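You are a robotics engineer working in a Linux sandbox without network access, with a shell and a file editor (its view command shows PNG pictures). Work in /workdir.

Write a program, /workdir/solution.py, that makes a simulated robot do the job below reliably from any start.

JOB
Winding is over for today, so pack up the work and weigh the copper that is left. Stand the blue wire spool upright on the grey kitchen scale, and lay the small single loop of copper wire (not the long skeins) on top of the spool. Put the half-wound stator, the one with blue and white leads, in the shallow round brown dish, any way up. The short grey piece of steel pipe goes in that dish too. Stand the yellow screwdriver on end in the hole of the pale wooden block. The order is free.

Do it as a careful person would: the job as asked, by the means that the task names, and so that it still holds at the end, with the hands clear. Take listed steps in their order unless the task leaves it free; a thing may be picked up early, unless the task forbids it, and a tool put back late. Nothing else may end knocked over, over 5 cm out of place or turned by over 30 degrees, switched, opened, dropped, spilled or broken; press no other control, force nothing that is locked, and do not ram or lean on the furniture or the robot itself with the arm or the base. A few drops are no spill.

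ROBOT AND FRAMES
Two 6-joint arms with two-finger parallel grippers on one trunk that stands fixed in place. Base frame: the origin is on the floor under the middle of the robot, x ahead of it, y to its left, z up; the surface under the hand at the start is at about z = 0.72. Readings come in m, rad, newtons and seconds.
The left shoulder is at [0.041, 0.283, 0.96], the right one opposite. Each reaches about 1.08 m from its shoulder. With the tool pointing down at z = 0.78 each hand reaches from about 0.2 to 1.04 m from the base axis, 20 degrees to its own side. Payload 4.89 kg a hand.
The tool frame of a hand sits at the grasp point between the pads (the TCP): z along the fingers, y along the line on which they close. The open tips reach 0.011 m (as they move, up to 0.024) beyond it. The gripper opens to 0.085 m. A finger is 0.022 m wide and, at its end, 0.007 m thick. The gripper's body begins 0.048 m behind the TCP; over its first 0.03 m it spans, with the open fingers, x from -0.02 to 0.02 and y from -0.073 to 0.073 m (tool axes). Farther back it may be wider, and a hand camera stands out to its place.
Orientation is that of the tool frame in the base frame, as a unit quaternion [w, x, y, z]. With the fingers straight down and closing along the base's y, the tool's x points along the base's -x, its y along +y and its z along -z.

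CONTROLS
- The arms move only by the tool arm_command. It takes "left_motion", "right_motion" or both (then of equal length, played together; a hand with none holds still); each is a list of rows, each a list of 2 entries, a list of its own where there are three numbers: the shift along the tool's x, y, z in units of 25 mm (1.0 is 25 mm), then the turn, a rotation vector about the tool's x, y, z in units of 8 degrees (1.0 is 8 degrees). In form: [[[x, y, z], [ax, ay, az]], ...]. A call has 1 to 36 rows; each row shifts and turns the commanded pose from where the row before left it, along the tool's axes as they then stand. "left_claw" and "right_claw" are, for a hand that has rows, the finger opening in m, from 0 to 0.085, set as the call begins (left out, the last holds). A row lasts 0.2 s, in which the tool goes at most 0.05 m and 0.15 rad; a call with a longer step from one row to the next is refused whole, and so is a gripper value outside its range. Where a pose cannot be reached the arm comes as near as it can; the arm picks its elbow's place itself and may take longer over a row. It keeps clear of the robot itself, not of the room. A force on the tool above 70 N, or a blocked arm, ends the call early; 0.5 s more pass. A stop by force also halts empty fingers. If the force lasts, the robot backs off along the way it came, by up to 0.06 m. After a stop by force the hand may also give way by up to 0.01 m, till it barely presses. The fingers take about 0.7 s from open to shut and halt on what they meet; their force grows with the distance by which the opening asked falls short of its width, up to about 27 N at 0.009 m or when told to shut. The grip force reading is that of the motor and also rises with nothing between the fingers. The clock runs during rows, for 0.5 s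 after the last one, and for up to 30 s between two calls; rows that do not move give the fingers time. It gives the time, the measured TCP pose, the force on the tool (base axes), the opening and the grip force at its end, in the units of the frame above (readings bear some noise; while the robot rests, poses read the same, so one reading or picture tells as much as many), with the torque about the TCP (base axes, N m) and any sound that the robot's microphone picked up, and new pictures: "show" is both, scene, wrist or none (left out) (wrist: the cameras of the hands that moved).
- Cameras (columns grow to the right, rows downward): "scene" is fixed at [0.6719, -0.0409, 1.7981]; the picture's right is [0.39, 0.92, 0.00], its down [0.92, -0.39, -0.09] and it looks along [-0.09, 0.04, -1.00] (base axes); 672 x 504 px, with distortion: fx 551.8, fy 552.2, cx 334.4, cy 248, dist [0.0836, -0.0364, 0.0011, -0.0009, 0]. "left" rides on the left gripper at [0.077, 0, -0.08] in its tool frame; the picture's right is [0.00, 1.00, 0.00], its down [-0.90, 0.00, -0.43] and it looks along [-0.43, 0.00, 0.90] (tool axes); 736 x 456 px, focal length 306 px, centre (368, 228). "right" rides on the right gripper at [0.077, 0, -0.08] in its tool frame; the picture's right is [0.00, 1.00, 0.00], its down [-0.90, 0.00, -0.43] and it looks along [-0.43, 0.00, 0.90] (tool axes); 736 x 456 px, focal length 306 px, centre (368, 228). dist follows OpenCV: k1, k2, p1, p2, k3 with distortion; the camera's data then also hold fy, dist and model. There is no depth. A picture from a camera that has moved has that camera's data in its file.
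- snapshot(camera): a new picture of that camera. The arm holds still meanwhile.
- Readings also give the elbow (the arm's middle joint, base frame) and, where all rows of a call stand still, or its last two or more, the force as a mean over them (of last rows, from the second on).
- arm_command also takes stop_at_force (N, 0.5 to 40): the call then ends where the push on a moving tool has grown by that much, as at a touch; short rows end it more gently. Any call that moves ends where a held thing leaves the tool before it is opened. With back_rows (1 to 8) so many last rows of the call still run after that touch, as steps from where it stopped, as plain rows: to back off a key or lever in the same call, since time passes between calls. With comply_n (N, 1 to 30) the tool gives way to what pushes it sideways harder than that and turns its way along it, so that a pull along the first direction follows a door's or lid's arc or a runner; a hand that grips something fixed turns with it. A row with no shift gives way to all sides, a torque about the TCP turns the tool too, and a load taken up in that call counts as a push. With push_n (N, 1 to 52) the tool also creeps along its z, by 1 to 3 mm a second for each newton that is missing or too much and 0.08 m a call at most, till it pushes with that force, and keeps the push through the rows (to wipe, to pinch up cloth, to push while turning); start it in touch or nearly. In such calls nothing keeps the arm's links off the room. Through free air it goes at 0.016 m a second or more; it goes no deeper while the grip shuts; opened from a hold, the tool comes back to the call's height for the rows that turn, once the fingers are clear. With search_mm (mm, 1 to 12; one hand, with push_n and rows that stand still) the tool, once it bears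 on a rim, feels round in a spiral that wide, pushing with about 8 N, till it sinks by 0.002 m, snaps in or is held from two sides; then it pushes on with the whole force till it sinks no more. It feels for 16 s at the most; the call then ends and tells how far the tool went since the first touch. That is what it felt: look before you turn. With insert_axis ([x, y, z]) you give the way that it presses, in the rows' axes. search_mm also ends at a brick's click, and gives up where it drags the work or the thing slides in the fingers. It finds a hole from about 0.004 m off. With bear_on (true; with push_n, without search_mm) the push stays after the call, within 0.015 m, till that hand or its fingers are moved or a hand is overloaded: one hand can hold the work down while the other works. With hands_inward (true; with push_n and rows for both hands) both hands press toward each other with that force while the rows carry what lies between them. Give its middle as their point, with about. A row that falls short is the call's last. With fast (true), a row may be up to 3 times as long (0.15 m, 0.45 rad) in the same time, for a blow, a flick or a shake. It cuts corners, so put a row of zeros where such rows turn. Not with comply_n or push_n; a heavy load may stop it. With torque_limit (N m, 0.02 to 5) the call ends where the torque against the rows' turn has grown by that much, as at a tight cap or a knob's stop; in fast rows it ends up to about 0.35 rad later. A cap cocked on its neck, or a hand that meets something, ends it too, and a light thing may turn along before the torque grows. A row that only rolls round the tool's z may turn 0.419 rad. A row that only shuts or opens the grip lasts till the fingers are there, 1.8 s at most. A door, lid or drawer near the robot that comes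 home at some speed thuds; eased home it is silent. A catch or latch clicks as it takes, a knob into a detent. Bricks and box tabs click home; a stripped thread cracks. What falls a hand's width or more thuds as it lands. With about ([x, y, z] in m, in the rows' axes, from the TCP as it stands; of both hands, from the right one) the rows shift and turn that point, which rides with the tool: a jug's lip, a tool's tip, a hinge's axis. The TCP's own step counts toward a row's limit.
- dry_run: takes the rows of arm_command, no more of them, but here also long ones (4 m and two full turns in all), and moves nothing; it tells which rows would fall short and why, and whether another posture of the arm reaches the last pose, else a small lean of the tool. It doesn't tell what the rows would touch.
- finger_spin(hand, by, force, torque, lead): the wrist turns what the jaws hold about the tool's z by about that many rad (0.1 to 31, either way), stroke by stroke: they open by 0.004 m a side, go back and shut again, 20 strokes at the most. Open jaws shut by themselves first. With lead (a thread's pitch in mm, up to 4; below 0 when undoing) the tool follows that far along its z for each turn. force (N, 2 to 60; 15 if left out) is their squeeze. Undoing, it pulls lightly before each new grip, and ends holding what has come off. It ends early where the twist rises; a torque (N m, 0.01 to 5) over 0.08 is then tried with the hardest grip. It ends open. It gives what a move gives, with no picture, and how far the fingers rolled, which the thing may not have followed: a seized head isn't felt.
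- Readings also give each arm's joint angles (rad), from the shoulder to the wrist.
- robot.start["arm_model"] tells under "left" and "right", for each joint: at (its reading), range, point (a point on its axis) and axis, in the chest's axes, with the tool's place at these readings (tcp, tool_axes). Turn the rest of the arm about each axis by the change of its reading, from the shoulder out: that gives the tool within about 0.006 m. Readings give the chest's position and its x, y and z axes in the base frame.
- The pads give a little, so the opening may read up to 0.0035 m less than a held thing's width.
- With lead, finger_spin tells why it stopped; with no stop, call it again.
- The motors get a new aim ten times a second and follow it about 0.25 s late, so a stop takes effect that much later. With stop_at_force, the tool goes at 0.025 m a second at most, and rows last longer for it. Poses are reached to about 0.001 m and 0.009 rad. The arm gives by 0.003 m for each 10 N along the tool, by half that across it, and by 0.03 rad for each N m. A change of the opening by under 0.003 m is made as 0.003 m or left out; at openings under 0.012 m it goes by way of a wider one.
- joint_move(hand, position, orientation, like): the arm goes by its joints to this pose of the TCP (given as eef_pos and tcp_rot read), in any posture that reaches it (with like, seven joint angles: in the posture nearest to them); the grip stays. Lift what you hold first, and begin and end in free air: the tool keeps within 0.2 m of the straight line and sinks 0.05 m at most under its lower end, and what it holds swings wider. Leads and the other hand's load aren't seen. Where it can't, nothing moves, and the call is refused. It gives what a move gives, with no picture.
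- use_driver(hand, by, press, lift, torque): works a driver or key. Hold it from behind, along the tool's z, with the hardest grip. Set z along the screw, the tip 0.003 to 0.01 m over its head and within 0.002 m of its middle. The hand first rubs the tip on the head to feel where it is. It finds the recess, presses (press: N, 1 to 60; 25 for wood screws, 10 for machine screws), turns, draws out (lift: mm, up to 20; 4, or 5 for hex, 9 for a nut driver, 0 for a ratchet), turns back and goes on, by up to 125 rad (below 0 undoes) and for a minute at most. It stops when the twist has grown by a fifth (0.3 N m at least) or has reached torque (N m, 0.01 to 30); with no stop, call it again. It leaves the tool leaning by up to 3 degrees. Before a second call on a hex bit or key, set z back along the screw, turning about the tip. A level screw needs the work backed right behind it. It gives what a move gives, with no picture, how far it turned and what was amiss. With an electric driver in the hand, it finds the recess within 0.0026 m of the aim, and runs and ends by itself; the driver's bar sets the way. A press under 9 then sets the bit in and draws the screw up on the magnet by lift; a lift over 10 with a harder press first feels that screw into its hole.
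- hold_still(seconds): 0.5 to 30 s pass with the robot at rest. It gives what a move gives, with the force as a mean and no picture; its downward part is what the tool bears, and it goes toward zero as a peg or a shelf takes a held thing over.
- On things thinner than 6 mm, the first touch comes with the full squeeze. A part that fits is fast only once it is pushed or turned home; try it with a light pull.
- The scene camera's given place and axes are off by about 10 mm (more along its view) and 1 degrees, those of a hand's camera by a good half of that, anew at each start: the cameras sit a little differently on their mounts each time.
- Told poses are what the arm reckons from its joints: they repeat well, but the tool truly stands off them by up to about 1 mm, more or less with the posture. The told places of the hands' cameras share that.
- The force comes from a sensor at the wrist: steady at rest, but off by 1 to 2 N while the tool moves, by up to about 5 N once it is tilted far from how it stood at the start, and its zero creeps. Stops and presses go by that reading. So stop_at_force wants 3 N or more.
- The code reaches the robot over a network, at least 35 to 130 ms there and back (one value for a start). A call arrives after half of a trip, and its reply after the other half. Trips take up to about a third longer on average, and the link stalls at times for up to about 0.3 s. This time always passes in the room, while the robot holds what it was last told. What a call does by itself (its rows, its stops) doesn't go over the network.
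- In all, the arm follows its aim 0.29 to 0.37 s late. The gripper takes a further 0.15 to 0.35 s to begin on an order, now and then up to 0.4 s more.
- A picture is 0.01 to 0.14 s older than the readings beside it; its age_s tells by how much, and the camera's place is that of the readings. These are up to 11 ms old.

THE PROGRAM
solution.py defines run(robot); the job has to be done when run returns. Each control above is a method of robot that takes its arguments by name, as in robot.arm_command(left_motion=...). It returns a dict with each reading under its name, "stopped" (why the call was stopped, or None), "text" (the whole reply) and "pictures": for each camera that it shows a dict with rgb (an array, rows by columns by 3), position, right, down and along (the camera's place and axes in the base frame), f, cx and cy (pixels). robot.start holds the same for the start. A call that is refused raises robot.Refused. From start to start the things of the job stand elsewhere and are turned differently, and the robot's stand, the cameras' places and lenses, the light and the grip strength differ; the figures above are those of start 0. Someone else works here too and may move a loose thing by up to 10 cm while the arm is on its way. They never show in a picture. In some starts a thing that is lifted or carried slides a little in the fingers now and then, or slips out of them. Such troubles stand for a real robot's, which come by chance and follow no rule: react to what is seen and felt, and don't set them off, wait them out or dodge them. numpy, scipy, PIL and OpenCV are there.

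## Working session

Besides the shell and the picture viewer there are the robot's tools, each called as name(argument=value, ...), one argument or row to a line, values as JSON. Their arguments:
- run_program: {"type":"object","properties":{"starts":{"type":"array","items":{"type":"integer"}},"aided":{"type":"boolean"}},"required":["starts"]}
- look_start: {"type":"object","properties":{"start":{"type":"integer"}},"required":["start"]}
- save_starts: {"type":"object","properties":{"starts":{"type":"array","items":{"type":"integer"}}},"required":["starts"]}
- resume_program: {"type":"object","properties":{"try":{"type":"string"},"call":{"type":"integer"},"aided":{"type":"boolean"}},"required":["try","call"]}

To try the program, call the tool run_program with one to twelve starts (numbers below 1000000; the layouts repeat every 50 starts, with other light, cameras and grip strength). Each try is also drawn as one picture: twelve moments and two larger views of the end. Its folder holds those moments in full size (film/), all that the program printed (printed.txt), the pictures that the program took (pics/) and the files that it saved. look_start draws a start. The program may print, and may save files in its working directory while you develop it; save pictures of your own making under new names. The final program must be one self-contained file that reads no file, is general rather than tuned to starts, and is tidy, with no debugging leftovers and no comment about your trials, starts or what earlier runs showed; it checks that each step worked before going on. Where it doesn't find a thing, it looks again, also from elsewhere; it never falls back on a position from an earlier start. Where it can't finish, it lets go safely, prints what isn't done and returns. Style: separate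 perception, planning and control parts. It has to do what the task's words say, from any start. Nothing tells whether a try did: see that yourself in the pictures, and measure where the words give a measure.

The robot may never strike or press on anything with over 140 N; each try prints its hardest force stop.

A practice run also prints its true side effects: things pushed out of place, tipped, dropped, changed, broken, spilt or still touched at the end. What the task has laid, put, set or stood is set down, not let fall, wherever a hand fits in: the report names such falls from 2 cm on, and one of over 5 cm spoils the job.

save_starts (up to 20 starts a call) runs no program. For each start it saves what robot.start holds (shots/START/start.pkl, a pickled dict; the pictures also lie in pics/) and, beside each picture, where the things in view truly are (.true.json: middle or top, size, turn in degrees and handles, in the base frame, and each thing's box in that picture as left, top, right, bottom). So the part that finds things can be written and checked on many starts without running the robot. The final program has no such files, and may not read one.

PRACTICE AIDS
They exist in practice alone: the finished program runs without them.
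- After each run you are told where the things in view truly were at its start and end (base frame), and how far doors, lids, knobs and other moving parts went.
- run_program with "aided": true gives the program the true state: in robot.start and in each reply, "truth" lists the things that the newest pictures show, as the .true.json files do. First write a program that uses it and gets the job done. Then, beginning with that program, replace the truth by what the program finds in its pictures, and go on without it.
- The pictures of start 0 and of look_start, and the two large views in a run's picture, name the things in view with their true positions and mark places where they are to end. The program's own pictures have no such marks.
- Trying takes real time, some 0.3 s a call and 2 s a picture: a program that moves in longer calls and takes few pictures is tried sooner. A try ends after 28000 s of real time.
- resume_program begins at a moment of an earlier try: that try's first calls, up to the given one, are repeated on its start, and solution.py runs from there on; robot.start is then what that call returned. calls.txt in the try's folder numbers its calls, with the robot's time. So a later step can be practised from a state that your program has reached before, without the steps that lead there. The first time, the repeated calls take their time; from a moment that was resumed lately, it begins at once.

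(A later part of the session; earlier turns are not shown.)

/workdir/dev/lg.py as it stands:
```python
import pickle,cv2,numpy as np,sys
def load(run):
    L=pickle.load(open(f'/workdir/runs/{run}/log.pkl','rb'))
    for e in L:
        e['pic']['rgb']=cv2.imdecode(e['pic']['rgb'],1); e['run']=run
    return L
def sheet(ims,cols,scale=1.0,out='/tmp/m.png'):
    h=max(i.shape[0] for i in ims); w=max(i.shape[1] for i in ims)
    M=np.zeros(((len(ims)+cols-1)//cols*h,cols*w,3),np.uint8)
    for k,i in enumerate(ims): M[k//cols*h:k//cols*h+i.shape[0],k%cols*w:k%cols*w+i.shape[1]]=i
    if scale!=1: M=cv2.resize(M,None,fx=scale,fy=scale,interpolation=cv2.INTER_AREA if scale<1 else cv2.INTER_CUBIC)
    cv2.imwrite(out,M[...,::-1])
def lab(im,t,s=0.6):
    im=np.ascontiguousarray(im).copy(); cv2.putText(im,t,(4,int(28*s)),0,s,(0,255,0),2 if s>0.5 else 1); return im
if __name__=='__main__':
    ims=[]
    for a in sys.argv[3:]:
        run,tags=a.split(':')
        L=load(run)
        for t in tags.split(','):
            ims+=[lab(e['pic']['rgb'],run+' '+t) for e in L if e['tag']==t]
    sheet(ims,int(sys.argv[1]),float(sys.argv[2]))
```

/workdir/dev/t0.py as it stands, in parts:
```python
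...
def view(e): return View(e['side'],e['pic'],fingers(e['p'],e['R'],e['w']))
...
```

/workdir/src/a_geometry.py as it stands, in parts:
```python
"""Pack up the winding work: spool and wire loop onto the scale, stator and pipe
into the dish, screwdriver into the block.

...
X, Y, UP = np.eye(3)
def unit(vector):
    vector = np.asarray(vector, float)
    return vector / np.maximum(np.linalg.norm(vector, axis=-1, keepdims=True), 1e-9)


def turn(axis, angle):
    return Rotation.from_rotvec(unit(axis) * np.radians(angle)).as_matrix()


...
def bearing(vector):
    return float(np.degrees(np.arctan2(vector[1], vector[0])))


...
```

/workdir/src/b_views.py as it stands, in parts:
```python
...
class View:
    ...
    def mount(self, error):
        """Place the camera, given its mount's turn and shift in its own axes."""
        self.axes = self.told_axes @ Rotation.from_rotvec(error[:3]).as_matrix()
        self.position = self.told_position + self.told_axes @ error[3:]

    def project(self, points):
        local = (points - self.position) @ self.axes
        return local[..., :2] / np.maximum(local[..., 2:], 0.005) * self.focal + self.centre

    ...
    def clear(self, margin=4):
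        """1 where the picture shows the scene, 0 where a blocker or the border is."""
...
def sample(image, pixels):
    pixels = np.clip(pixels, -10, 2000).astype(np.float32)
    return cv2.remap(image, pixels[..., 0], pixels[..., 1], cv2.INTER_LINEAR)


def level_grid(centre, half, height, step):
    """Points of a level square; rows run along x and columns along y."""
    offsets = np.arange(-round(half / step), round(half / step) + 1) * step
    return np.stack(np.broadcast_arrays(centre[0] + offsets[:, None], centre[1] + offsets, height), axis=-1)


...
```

View /tmp/m.png

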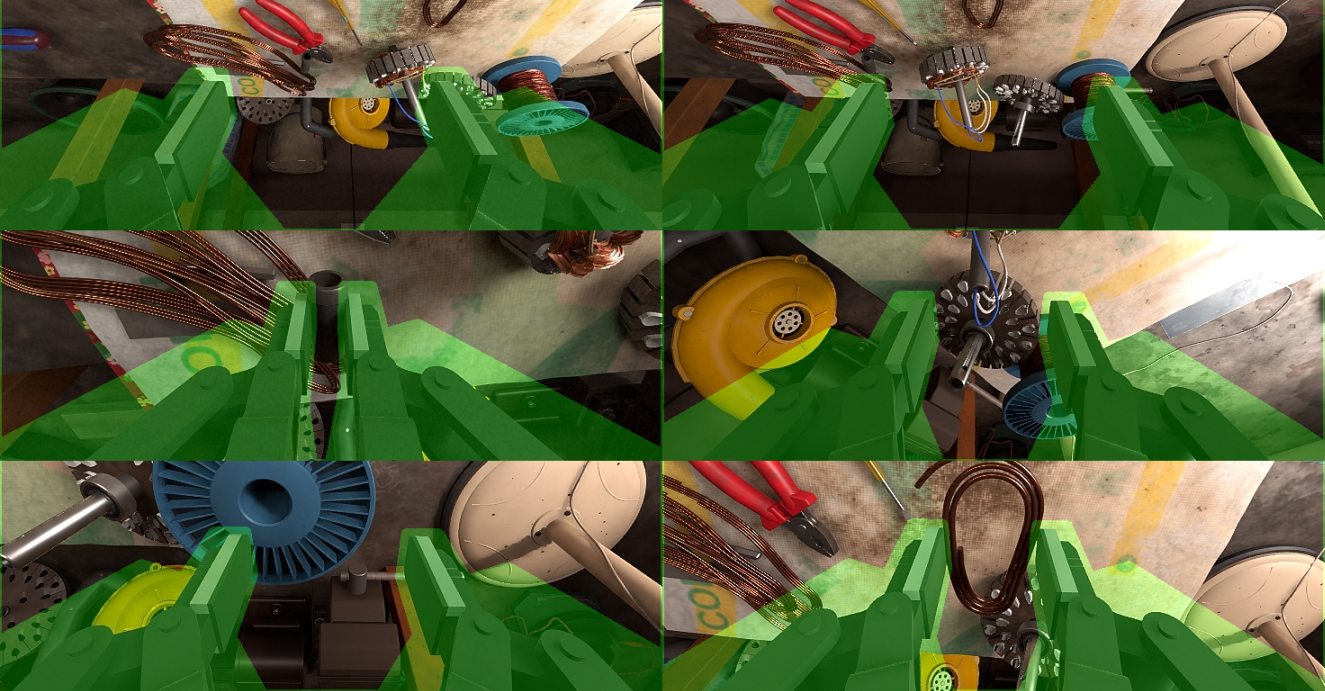

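```bash
cd /workdir; cat > dev/t1.py <<'E'
exec(open('dev/t0.py').read().split("if __name__")[0])
cal=pickle.load(open('/tmp/cal.pkl','rb')); r='006_start17'; L=load(r); m,z=cal[r]
ims=[]
for tag,side,n,h,half in [('survey0','left','kitchen scale',0.738,0.125),('survey0','right','ceiling fan cover',0.76,0.125),('survey0','right','pale winding stand',0.765,0.075),('sp_b','left','blue wire spool',0.81,0.075),('co_b','left','small copper coil',0.724,0.05),('pipe_b','right','pipe drift',0.7295,0.05)]:
    e=[e for e in L if e['tag']==tag and e['side']==side][0]; v=view(e); v.mount(m[side])
    g=level_grid(e['truth'][n]['centre'],half,h,half/250); o=sample(v.rgb,v.project(g)); o=np.clip((o/255.)**.7*255,0,255).astype(np.uint8)
    st=0.02 if half>0.1 else 0.01
    for i in np.arange(-6,7)*st:
        for j in np.arange(-6,7)*st:
            cv2.circle(o,(int(round(250+i/half*250)),int(round(250+j/half*250))),1 if (i or j) else 3,(0,255,0),-1)
    ims.append(o)
sheet(ims,3,1)
E
python3 dev/t1.py
```

```text
(no output)
```

View /tmp/m.png

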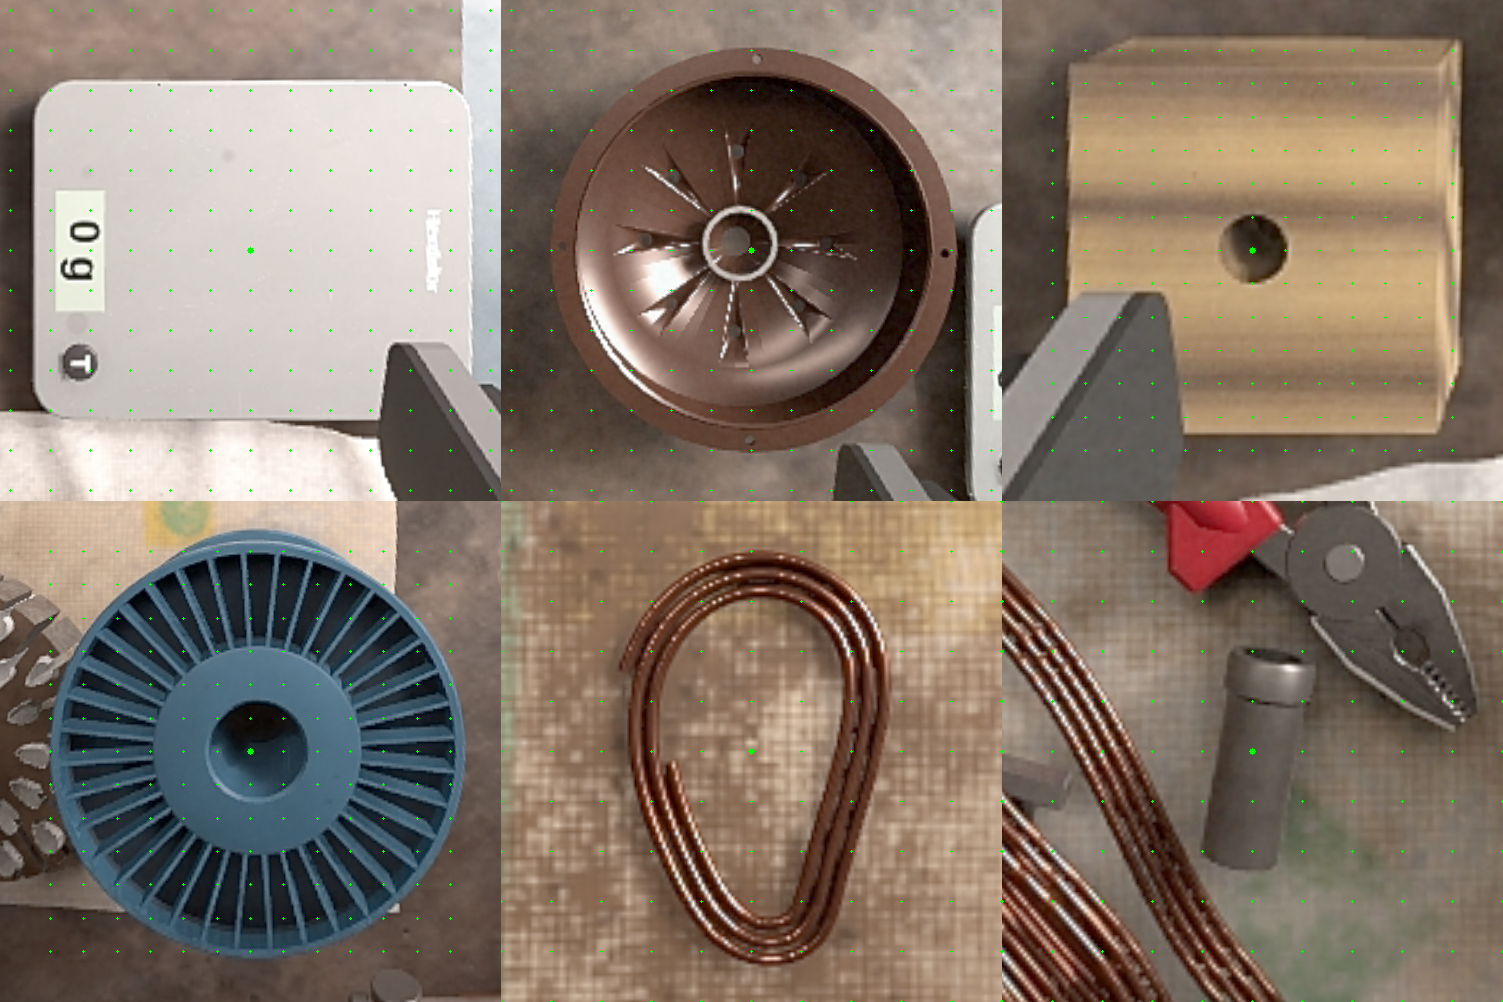

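```bash
cd /workdir; cat > src/c_flat.py <<'E'

# ---------------------------------------------------------------- picture cues

# Ranges of log(red/green), log(green/blue) and log(brightness).
TINTS = {
    "spool blue": ((-0.8, -0.22), (-0.5, -0.12), (2.5, 6.0)),
    "lead blue": ((-1.2, -0.12), (-1.6, -0.45), (2.5, 6.0)),
    "dish brown": ((0.24, 0.6), (0.03, 0.32), (2.5, 5.2)),
    "pale wood": ((0.14, 0.38), (0.2, 0.6), (4.0, 6.0)),
    "light grey": ((-0.08, 0.1), (-0.12, 0.1), (4.5, 6.0)),
    "steel": ((-0.08, 0.22), (-0.12, 0.22), (3.5, 4.8)),
    "copper": ((0.42, 1.3), (-0.05, 0.6), (2.5, 6.0)),
    "amber": ((0.08, 0.6), (0.75, 4.0), (3.5, 6.0)),
    "black": ((-0.12, 0.2), (-0.15, 0.25), (0.0, 4.2)),
}
UNSEEN = 0.3


def picture_cues(rgb, names):
    """Maps from 0 to 1 of how well each pixel shows the named cues.

    The cue "edge" is two maps, the cosine and sine of twice the edge's angle,
    so that it reads alike whichever side of an edge is the brighter.
    """
    log = np.log(rgb.astype(np.float32) + 8)
    tones = (log[..., 0] - log[..., 1], log[..., 1] - log[..., 2], log.mean(axis=-1))
    by_row, by_column = (cv2.Sobel(log, cv2.CV_32F, dx, dy, scale=0.125) for dx, dy in ((0, 1), (1, 0)))
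    rr, cc, rc = ((a * b).mean(axis=-1) for a, b in ((by_row, by_row), (by_column, by_column), (by_row, by_column)))
    maps = {}
    for name in names:
        if name == "edge":
            maps[name] = np.dstack([rr - cc, 2 * rc]) / (rr + cc + 0.04 ** 2)[..., None]
        elif name == "smooth":
            maps[name] = 0.06 ** 2 / (rr + cc + 0.06 ** 2)
        else:
            outside = sum((np.maximum(np.maximum(low - tone, tone - high), 0) / slack) ** 2
                          for tone, (low, high), slack in zip(tones, TINTS[name], (0.06, 0.08, 0.25)))
            maps[name] = np.exp(-outside)
    return maps


def fused_cues(views, grid, step, names):
    """The cues on a level grid, averaged over the views; near and steep views count most."""
    totals, weights = dict.fromkeys(names, 0.0), np.zeros(grid.shape[:2], np.float32)
    for view in views:
        offsets = view.position - grid
        distance = np.linalg.norm(offsets, axis=-1)
        pixels = view.project(grid)
        seen = cv2.erode(sample(view.clear(), pixels), np.ones((3, 3), np.uint8))
        weight = (seen * (np.maximum(offsets[..., 2], 0) / distance) ** 6 / distance ** 2).astype(np.float32)
        blur = max(0.6, 0.45 * step * view.focal / max(view.position[2] - grid[0, 0, 2], 0.05))
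        maps = picture_cues(sample(cv2.GaussianBlur(view.rgb, (0, 0), blur), pixels), names)
        for name in names:
            totals[name] = totals[name] + maps[name] * (weight[..., None] if name == "edge" else weight)
        weights += weight
    unseen = 0.02 / (weights + 0.02)
    share = 1 / (weights + 0.02)
    return {name: total * (share[..., None] if name == "edge" else share) for name, total in totals.items()}, unseen


# ---------------------------------------------------------------- shapes seen from above

@dataclass
class Part:
    """Points of a shape that should show a cue, or lack it. Edges also have their normals' angles."""
    cue: str
    points: np.ndarray
    normals: np.ndarray = None
    weight: float = 1.0
    lacking: bool = False


@dataclass
class Shape:
    """How a thing looks in the level plane that lies `rise` above its support."""
    rise: float
    period: float
    parts: list

    @property
    def radius(self):
        return max(np.linalg.norm(part.points, axis=1).max() for part in self.parts)


def edges(*paths, **options):
    """Edges along paths whose corners are given in millimetres."""
    points, normals = [], []
    for path in paths:
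        for start, end in itertools.pairwise(np.asarray(path, float) / 1000):
            count = int(np.ceil(np.linalg.norm(end - start) / 0.001))
            points += [start + (end - start) * (k + 0.5) / count for k in range(count)]
            normals += [np.radians(bearing(end - start) + 90)] * count
    return Part("edge", np.array(points), np.array(normals), **options)


def area(cue, *paths, **options):
    """The points that lie inside an odd number of these closed paths."""
    reach = int(max(np.abs(path).max() for path in paths)) + 1
    mask = np.zeros((2 * reach + 1,) * 2, np.uint8)
    cv2.fillPoly(mask, [np.round(np.asarray(path)[:, ::-1] + reach).astype(np.int32) for path in paths], 1)
    return Part(cue, (np.argwhere(mask) - reach) / 1000, **options)


def circle(radius, u=0.0, v=0.0):
    angles = np.linspace(0, 2 * np.pi, 49)
    return np.stack([u + radius * np.cos(angles), v + radius * np.sin(angles)], axis=1)


def mirrored(*half):
    """The closed path that is symmetric about the shape's axis."""
    half = np.array(half, float)
    return np.vstack([half, half[::-1] * [1, -1], half[:1]])


def box(start, end, half_width):
    return mirrored((start, half_width), (end, half_width))


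def sides(*path):
    return np.array(path, float), np.array(path, float) * [1, -1]


def loop(grown):
    """The egg-shaped middle line of the wire loop, grown outward by some millimetres."""
    path = mirrored((-36, 4), (-31, 14.5), (-23, 20), (-14, 22), (3, 20), (22, 14.5), (32, 8.5), (36, 3))
    return path + grown * unit(path - np.clip(path, [-14, 0], [24, 0]))


SHAPES = {
    "spool": Shape(0.088, 0, [
        edges(circle(62)), edges(circle(15.3), circle(31)),
        area("spool blue", circle(29), circle(17)), area("spool blue", circle(61), circle(33))]),
    "scale": Shape(0.0165, 360, [
        edges(*sides((-90, 85), (90, 85))), edges(box(-109, -109, 65), box(109, 109, 65)),
        edges(box(-97, -73, 30), circle(9, -85, -56), weight=0.4),
        area("light grey", box(-65, 100, 78)), area("smooth", box(-65, 80, 78))]),
    "dish": Shape(0.0385, 0, [
        edges(circle(101)), edges(circle(88)), area("dish brown", circle(99), circle(89))]),
    "block": Shape(0.0435, 90, [
        edges(box(-55, 55, 55)), edges(circle(10)),
        area("pale wood", box(-52, 52, 52), circle(13)), area("smooth", box(-50, 50, 50), circle(14))]),
    "loop": Shape(0.002, 360, [
        edges(loop(4.5)), edges(loop(-4.5)),
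        area("copper", loop(3), loop(-3)), area("copper", loop(-8), lacking=True, weight=0.5)]),
    "pipe": Shape(0.008, 360, [
        edges(((-20, 8.5), (-10, 8.5), (-9, 7.7), (20, 7.7)), weight=0.7),
        edges(((-20, -8.5), (-10, -8.5), (-9, -7.7), (20, -7.7)), weight=0.7),
        edges(box(21, 21, 6), weight=0.5), edges(box(-20, -20, 6), box(-10, -10, 6), weight=0.5),
        area("steel", box(-18, 18, 5)), edges(*(box(u, u, 4) for u in range(-5, 17, 3)), lacking=True),
        edges(*sides((25, 7.7), (35, 7.7)), *sides((-25, 7.7), (-35, 7.7)), lacking=True, weight=0.5)]),
    "screwdriver": Shape(0.009, 360, [
        edges(*sides((-94, 9.5), (-81, 10), (-80, 10.5), (-51, 10.5), (-50, 9.5), (-13, 8.5), (2, 4), (54, 3.5))),
        edges(box(-97, -97, 5), box(-81, -81, 8), box(-50, -50, 8), weight=0.7),
        area("black", box(-78, -53, 8)), area("amber", box(-94, -84, 7), box(-47, -8, 7)),
        area("amber", box(0, 52, 2), weight=0.4)]),
}


@dataclass
class Sighting:
    """Where a thing is: a point of it, its heading or axis, and how well it matched."""
    point: np.ndarray
    yaw: float
    score: float
    axis: np.ndarray = None


def stamp(points, values, reach, step):
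    """A kernel that takes the mean over the points of a map times the values."""
    kernel = np.zeros((2 * reach + 1,) * 2, np.float32)
    cells = points / step + reach
    corner, rest = np.floor(cells).astype(int), cells % 1
    for di, dj in itertools.product((0, 1), repeat=2):
        shares = np.abs(1 - di - rest[:, 0]) * np.abs(1 - dj - rest[:, 1])
        np.add.at(kernel, (corner[:, 0] + di, corner[:, 1] + dj), shares * values / len(points))
    return kernel


def shape_scores(shape, yaw, maps, unseen, reach, step):
    """The weighted geometric mean of the parts' matches, for every place on the maps."""
    total = 0.0
    for part in shape.parts:
        points = part.points @ turn(UP, yaw)[:2, :2].T

        def mean(image, values=1.0):
            return cv2.matchTemplate(image, stamp(points, values, reach, step), cv2.TM_CCORR)

        if part.cue == "edge":
            twice = 2 * (part.normals + np.radians(yaw))
            match = mean(maps["edge"][..., 0], np.cos(twice)) + mean(maps["edge"][..., 1], np.sin(twice))
        else:
            match = mean(maps[part.cue])
        match = 1 - match if part.lacking else match + UNSEEN * mean(unseen)
        total = total + part.weight * np.log(np.clip(match, 0.03, 1))
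    return np.exp(total / sum(part.weight for part in shape.parts))


def match_shape(shape, views, centre, half, height, step, yaws, count=1):
    """The best places of a shape in a level square, best first."""
    reach = int(shape.radius / step) + 2
    grid = level_grid(centre, half + reach * step, height, step)
    maps, unseen = fused_cues(views, grid, step, {part.cue for part in shape.parts})
    scores = np.array([shape_scores(shape, yaw, maps, unseen, reach, step) for yaw in yaws])
    best, places = scores.max(axis=0), grid[reach:-reach, reach:-reach]
    sightings = []
    for _ in range(count):
        cell = np.unravel_index(best.argmax(), best.shape)
        sightings.append(Sighting(places[cell], float(yaws[scores[(slice(None), *cell)].argmax()]), float(best[cell])))
        best = np.where(np.linalg.norm(places - places[cell], axis=-1) < 0.02, 0, best)
    return sightings


def find_shape(shape, views, centre, half, support, count=4):
    """Search coarsely over all turns, then fit the best places finely."""
    height = support + shape.rise
    coarse = float(np.clip(shape.radius / 35, 0.0015, 0.003))
    yaw_step = min(np.degrees(2.5 * coarse / shape.radius), 10)
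    yaws = np.arange(0, shape.period, yaw_step) if shape.period else [0]
    sightings = []
    for rough in match_shape(shape, views, centre, half, height, coarse, yaws, count):
        near = rough.yaw + yaw_step * np.linspace(-1, 1, 9) if shape.period else [0]
        sightings += match_shape(shape, views, rough.point, 3 * coarse, height, coarse / 2, near)
    return sorted(sightings, key=lambda sighting: -sighting.score)

E
cat > dev/t2.py <<'E'
exec(open('dev/t0.py').read().split("if __name__")[0]); exec(open('src/c_flat.py').read())
cal=pickle.load(open('/tmp/cal.pkl','rb'))
NAME={'spool':'blue wire spool','scale':'kitchen scale','dish':'ceiling fan cover','block':'pale winding stand','loop':'small copper coil','pipe':'pipe drift','screwdriver':'taped screwdriver'}
for k in sys.argv[1:] or NAME:
  for r in cal:
    L=load(r); m,z=cal[r]; E=[e for e in L if e['tag'].startswith('survey')]; V=[view(e) for e in E]
    for v in V: v.mount(m[v.side])
    t=time.time(); S=find_shape(SHAPES[k],V,[0.62,0],0.45,z); tr=E[-1]['truth'][NAME[k]]
    print(k,r[9:],'%.1fs'%(time.time()-t),tr.get('yaw'),' | '.join('%.2f %s %.0f'%(s.score,((s.point-tr['centre'])[:2]*1e3).round(1),s.yaw) for s in S[:3]))
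E
python3 dev/t2.py
```

```text
spool 1 0.7s -86.0 0.63 [-4.1 -1.2] 0 | 0.40 [-41.2 -29.6] 0 | 0.36 [-25.3 -42.8] 0
spool 4 0.7s -42.0 0.82 [ 0.6 -0.5] 0 | 0.37 [-38.4  26. ] 0 | 0.37 [-25.1  36.6] 0
spool 5 0.7s 165.0 0.85 [-0.7  0.3] 0 | 0.34 [-37.8  27.8] 0 | 0.31 [-45.8   0.3] 0
spool 17 0.8s -86.0 0.74 [-0.5  1.9] 0 | 0.41 [-27.1 -38. ] 0 | 0.40 [-43.9 -12.3] 0
scale 1 5.4s 0.0 0.86 [-1. -1.] 90 | 0.52 [-1. 35.] 269 | 0.52 [ -1.  -17.5] 90
scale 4 5.1s 0.0 0.90 [-0.5  0.5] 90 | 0.55 [23.5 24.5] 180 | 0.52 [-12.5  24.5] 359
scale 5 5.0s 0.0 0.90 [-1.  0.] 90 | 0.54 [-1.  34.5] 269 | 0.51 [23. 24.] 180
scale 17 5.0s 0.0 0.88 [0.5 1. ] 90 | 0.57 [ 0.5 37. ] 269 | 0.56 [  0.5 -15.5] 90
dish 1 0.4s -90.0 0.87 [-0.5 -0.5] 0 | 0.50 [  0.9 -14.9] 0 | 0.49 [  9.6 -10.6] 0
dish 4 0.4s -90.0 0.83 [ 0.8 -1.2] 0 | 0.53 [12.3 -8.4] 0 | 0.53 [13.7  1.7] 0
dish 5 0.4s 91.0 0.83 [-0.2 -0.3] 0 | 0.51 [12.8  2.6] 0 | 0.49 [  2.7 -13.3] 0
dish 17 0.4s 89.0 0.88 [0.1 0.7] 0 | 0.50 [  2.9 -12.3] 0 | 0.50 [11.6  9.4] 0
block 1 1.4s -90.0 0.85 [-1.7 -0.3] 0 | 0.43 [-31.5  -0.3] 0 | 0.40 [   6.1 -113.1] 86
block 4 1.5s -90.0 0.87 [-0.3 -0.3] 0 | 0.43 [ -0.3 -45.7] 1 | 0.39 [-31.3  -0.3] 1
block 5 1.4s -90.0 0.83 [-1.7  1.3] 0 | 0.46 [ -1.7 -44.1] 0 | 0.39 [-31.5   1.3] 1
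block 17 1.4s -90.0 0.84 [-0.6  1. ] 0 | 0.40 [-31.5  -0.1] 1 | 0.37 [-73.6   2.1] -2
loop 1 3.2s None 0.71 [ 0.  -1.3] 0 | 0.53 [  33.7 -212. ] 38 | 0.50 [ 114.  -341.8] 79
loop 4 3.3s None 0.69 [ 1.3 -0.5] 0 | 0.51 [ 114.5 -341. ] 78 | 0.45 [  33.5 -211.2] 37
loop 5 3.3s None 0.73 [0.8 0.5] 0 | 0.54 [  38.2 -205.8] 34 | 0.51 [  21.8 -220. ] 26
loop 17 3.3s None 0.75 [0.8 0.8] 0 | 0.53 [  41.3 -206.3] 38 | 0.51 [  22.5 -219.8] 29
pipe 1 3.5s -9.0 0.67 [ 0.2 -1.5] 351 | 0.57 [110.5 305.2] 8 | 0.56 [ 15.2 487.5] 322
pipe 4 3.5s -9.0 0.71 [0. 0.] 351 | 0.65 [-635.2  -54. ] 85 | 0.60 [-636.   194.2] 273
pipe 5 3.4s -9.0 0.70 [0.2 0.3] 351 | 0.65 [154.8 443.5] 0 | 0.53 [-318.5  403.8] 93
pipe 17 3.3s -9.0 0.71 [ 1.8 -0.3] 351 | 0.57 [111.2 251.8] 158 | 0.51 [-318.5  404. ] 90
screwdriver 1 1.7s 21.0 0.58 [-2.8 -1.4] 21 | 0.42 [316.2 116.5] 75 | 0.39 [316.2  77.6] 283
screwdriver 4 1.8s 21.0 0.69 [ 0. -0.] 21 | 0.51 [364.8  -2.8] -4 | 0.50 [359.3  54.1] 326
screwdriver 5 1.7s 21.0 0.65 [-2.8  0.1] 21 | 0.42 [299.6 481.4] 86 | 0.41 [320.4  65.3] 74
screwdriver 17 1.8s 21.0 0.57 [-1.4  0. ] 21 | 0.36 [314.8 105.5] 281 | 0.35 [310.7  56.9] 84
```

```bash
cd /workdir; ls; ls src dev runs; wc -l src/* dev/*.py
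```

```text
dev
pics
runs
shots
solution.py
src
start0
dev:
base.py
cal0.py
e1.py
e10.py
e11.py
e12.py
e13.py
e14.py
e15.py
e16.py
e2.py
e3.py
e4.py
e5.py
e6.py
e7.py
e8.py
e9.py
h.py
h2.py
lg.py
meas.py
meas2.py
mont.py
t0.py
t1.py
t2.py
tab.py
tab2.py
v1.py
v2.py
v3.py
v4.py

runs:
003_start0
004_start0
005_start0
006_start1
006_start17
006_start4
006_start5
007_start4
008_start5
008_start7
008_start8
008_start9
009_start8
010_start5
010_start8
011_start8
012_start5
012_start8
013_start5
013_start8
014_start14
014_start15
014_start5
014_start8
015_start15
015_start8
016_start8
017_start15
017_start8
018_start14
018_start15
018_start5
018_start8

src:
a_geometry.py
b_views.py
c_flat.py
   80 src/a_geometry.py
  100 src/b_views.py
  224 src/c_flat.py
   62 dev/base.py
   52 dev/cal0.py
   20 dev/e1.py
   26 dev/e10.py
   23 dev/e11.py
   41 dev/e12.py
   32 dev/e13.py
   24 dev/e14.py
   18 dev/e15.py
   16 dev/e16.py
   81 dev/e2.py
   80 dev/e3.py
  116 dev/e4.py
   21 dev/e5.py
   27 dev/e6.py
   21 dev/e7.py
   22 dev/e8.py
   18 dev/e9.py
   14 dev/h.py
   33 dev/h2.py
   22 dev/lg.py
   22 dev/meas.py
   23 dev/meas2.py
   13 dev/mont.py
   23 dev/t0.py
   12 dev/t1.py
    9 dev/t2.py
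   15 dev/tab.py
   19 dev/tab2.py
   10 dev/v1.py
   11 dev/v2.py
   25 dev/v3.py
   13 dev/v4.py
 1368 total
```

```bash
cd /workdir; cat src/a_geometry.py src/b_views.py
```

```text
"""Pack up the winding work: spool and wire loop onto the scale, stator and pipe
into the dish, screwdriver into the block.

The file has four parts: geometry, perception, control and planning.
All lengths are in metres and all angles in degrees.
"""
import itertools
from dataclasses import dataclass

import cv2
import numpy as np
from scipy.optimize import least_squares
from scipy.spatial.transform import Rotation

# ======================================================================
# Geometry
# ======================================================================

X, Y, UP = np.eye(3)


def unit(vector):
    vector = np.asarray(vector, float)
    return vector / np.maximum(np.linalg.norm(vector, axis=-1, keepdims=True), 1e-9)


def turn(axis, angle):
    return Rotation.from_rotvec(unit(axis) * np.radians(angle)).as_matrix()


def heading(angle):
    """The level direction at this angle from the base's x."""
    return turn(UP, angle) @ X


def bearing(vector):
    return float(np.degrees(np.arctan2(vector[1], vector[0])))


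def wrap(angle, period=360.0):
    return (angle + period / 2) % period - period / 2


def angle_between(a, b):
    return float(np.degrees(np.arccos(np.clip(unit(a) @ unit(b), -1, 1))))


def level_distance(a, b):
    return float(np.hypot(a[0] - b[0], a[1] - b[1]))


def at_height(point, height):
    return np.array([point[0], point[1], height])


def downward(yaw=0.0, lean=0.0):
    """Tool axes with the fingers down, leaning toward the heading `yaw`."""
    return turn(UP, yaw) @ turn(Y, -lean) @ np.diag([-1.0, 1.0, -1.0])


def tool_axes(fingers, closing):
    """Tool axes that close exactly along `closing` and point nearest to `fingers`."""
    y = unit(closing)
    z = unit(fingers - y * (y @ fingers))
    return np.stack([np.cross(y, z), y, z], axis=1)


def crosswise(axis):
    """Two unit vectors square to each axis and to each other."""
    first = unit(np.cross(axis, [0.6, -0.8, 0.03]))
    return first, np.cross(axis, first)


def cylinder(start, end, radius):
    """Points whose convex hull is a cylinder."""
    first, second = crosswise(unit(np.subtract(end, start)))
    angles = np.linspace(0, 2 * np.pi, 16, endpoint=False)[:, None]
    rim = radius * (np.cos(angles) * first + np.sin(angles) * second)
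    return np.vstack([start + rim, end + rim])


# ======================================================================
# Perception
# ======================================================================

CAMERA_IN_TOOL = np.array([0.077, 0.0, -0.08])
NOMINAL_TABLE = 0.72


class View:
    """A picture of a hand camera, with the convex bodies that block its sight."""

    def __init__(self, side, picture, blockers):
        self.side, self.rgb, self.blockers = side, picture["rgb"], blockers
        self.told_position = np.asarray(picture["position"], float)
        axes = np.stack([picture["right"], picture["down"], picture["along"]], axis=1)
        self.told_axes = Rotation.from_matrix(axes).as_matrix()
        self.focal = picture["f"]
        self.centre = np.array([picture["cx"], picture["cy"]]) - 0.5
        self.mount(np.zeros(6))

    def mount(self, error):
        """Place the camera, given its mount's turn and shift in its own axes."""
        self.axes = self.told_axes @ Rotation.from_rotvec(error[:3]).as_matrix()
        self.position = self.told_position + self.told_axes @ error[3:]

    def project(self, points):
        local = (points - self.position) @ self.axes
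        return local[..., :2] / np.maximum(local[..., 2:], 0.005) * self.focal + self.centre

    def on_plane(self, pixels, height):
        flat = (pixels - self.centre) / self.focal
        rays = np.concatenate([flat, np.ones_like(flat[..., :1])], axis=-1) @ self.axes.T
        return self.position + rays * (height - self.position[2]) / rays[..., 2:]

    def clear(self, margin=4):
        """1 where the picture shows the scene, 0 where a blocker or the border is."""
        mask = np.zeros(self.rgb.shape[:2], np.float32)
        mask[2:-2, 2:-2] = 1
        for body in self.blockers:
            outline = cv2.convexHull(self.project(body).astype(np.int32))
            cv2.fillConvexPoly(mask, outline, 0)
            cv2.polylines(mask, [outline], True, 0, 2 * margin)
        return mask


def sample(image, pixels):
    pixels = np.clip(pixels, -10, 2000).astype(np.float32)
    return cv2.remap(image, pixels[..., 0], pixels[..., 1], cv2.INTER_LINEAR)


def level_grid(centre, half, height, step):
    """Points of a level square; rows run along x and columns along y."""
    offsets = np.arange(-round(half / step), round(half / step) + 1) * step
    return np.stack(np.broadcast_arrays(centre[0] + offsets[:, None], centre[1] + offsets, height), axis=-1)


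# ---------------------------------------------------------------- calibration

def surface_marks(view):
    """Pixels and descriptors of the marks that a view shows on the table top."""
    step = 0.0008
    grid = level_grid(view.on_plane(view.centre - [0, 60], NOMINAL_TABLE), 0.26, NOMINAL_TABLE, step)
    pixels = view.project(grid)
    grey = sample(cv2.cvtColor(view.rgb, cv2.COLOR_RGB2GRAY), pixels)
    mask = cv2.erode((sample(view.clear(25), pixels) > 0.99).astype(np.uint8), np.ones((15, 15), np.uint8))
    marks, descriptors = cv2.SIFT_create(2500, contrastThreshold=0.01).detectAndCompute(grey, mask)
    if len(marks) < 2:
        return None
    places = grid[0, 0] + step * np.array([[mark.pt[1], mark.pt[0], 0] for mark in marks])
    return places, view.project(places), descriptors


def calibrate(views):
    """Each camera's mount error and the height of the table top, from marks seen twice."""
    marked = [(view, marks) for view in views if (marks := surface_marks(view))]
    pairs = []
    for (a, (at_a, in_a, like_a)), (b, (at_b, in_b, like_b)) in itertools.combinations(marked, 2):
        good = [(best.queryIdx, best.trainIdx) for best, second in cv2.BFMatcher().knnMatch(like_a, like_b, k=2)
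                if best.distance < 0.7 * second.distance
                and np.linalg.norm(at_a[best.queryIdx] - at_b[best.trainIdx]) < 0.04]
        if len(good) > 5:
            first, second = np.array(good[::len(good) // 150 + 1]).T
            pairs.append((a, in_a[first], b, in_b[second]))
    spread = np.array(([0.01] * 3 + [0.006] * 3) * 2 + [0.002])

    def misfit(values):
        for view in views:
            view.mount(values[:6] if view.side == "left" else values[6:12])
        height = NOMINAL_TABLE + values[12]
        gaps = [(a.on_plane(in_a, height) - b.on_plane(in_b, height))[:, :2].ravel() / 0.0003
                for a, in_a, b, in_b in pairs]
        return np.concatenate(gaps + [values / spread])

    values = np.zeros(13)
    for tolerance in (10, 3, 1):
        values = least_squares(misfit, values, loss="cauchy", f_scale=tolerance, x_scale=spread, max_nfev=40).x
    misfit(values)
    return {"left": values[:6], "right": values[6:12]}, NOMINAL_TABLE + values[12]
```

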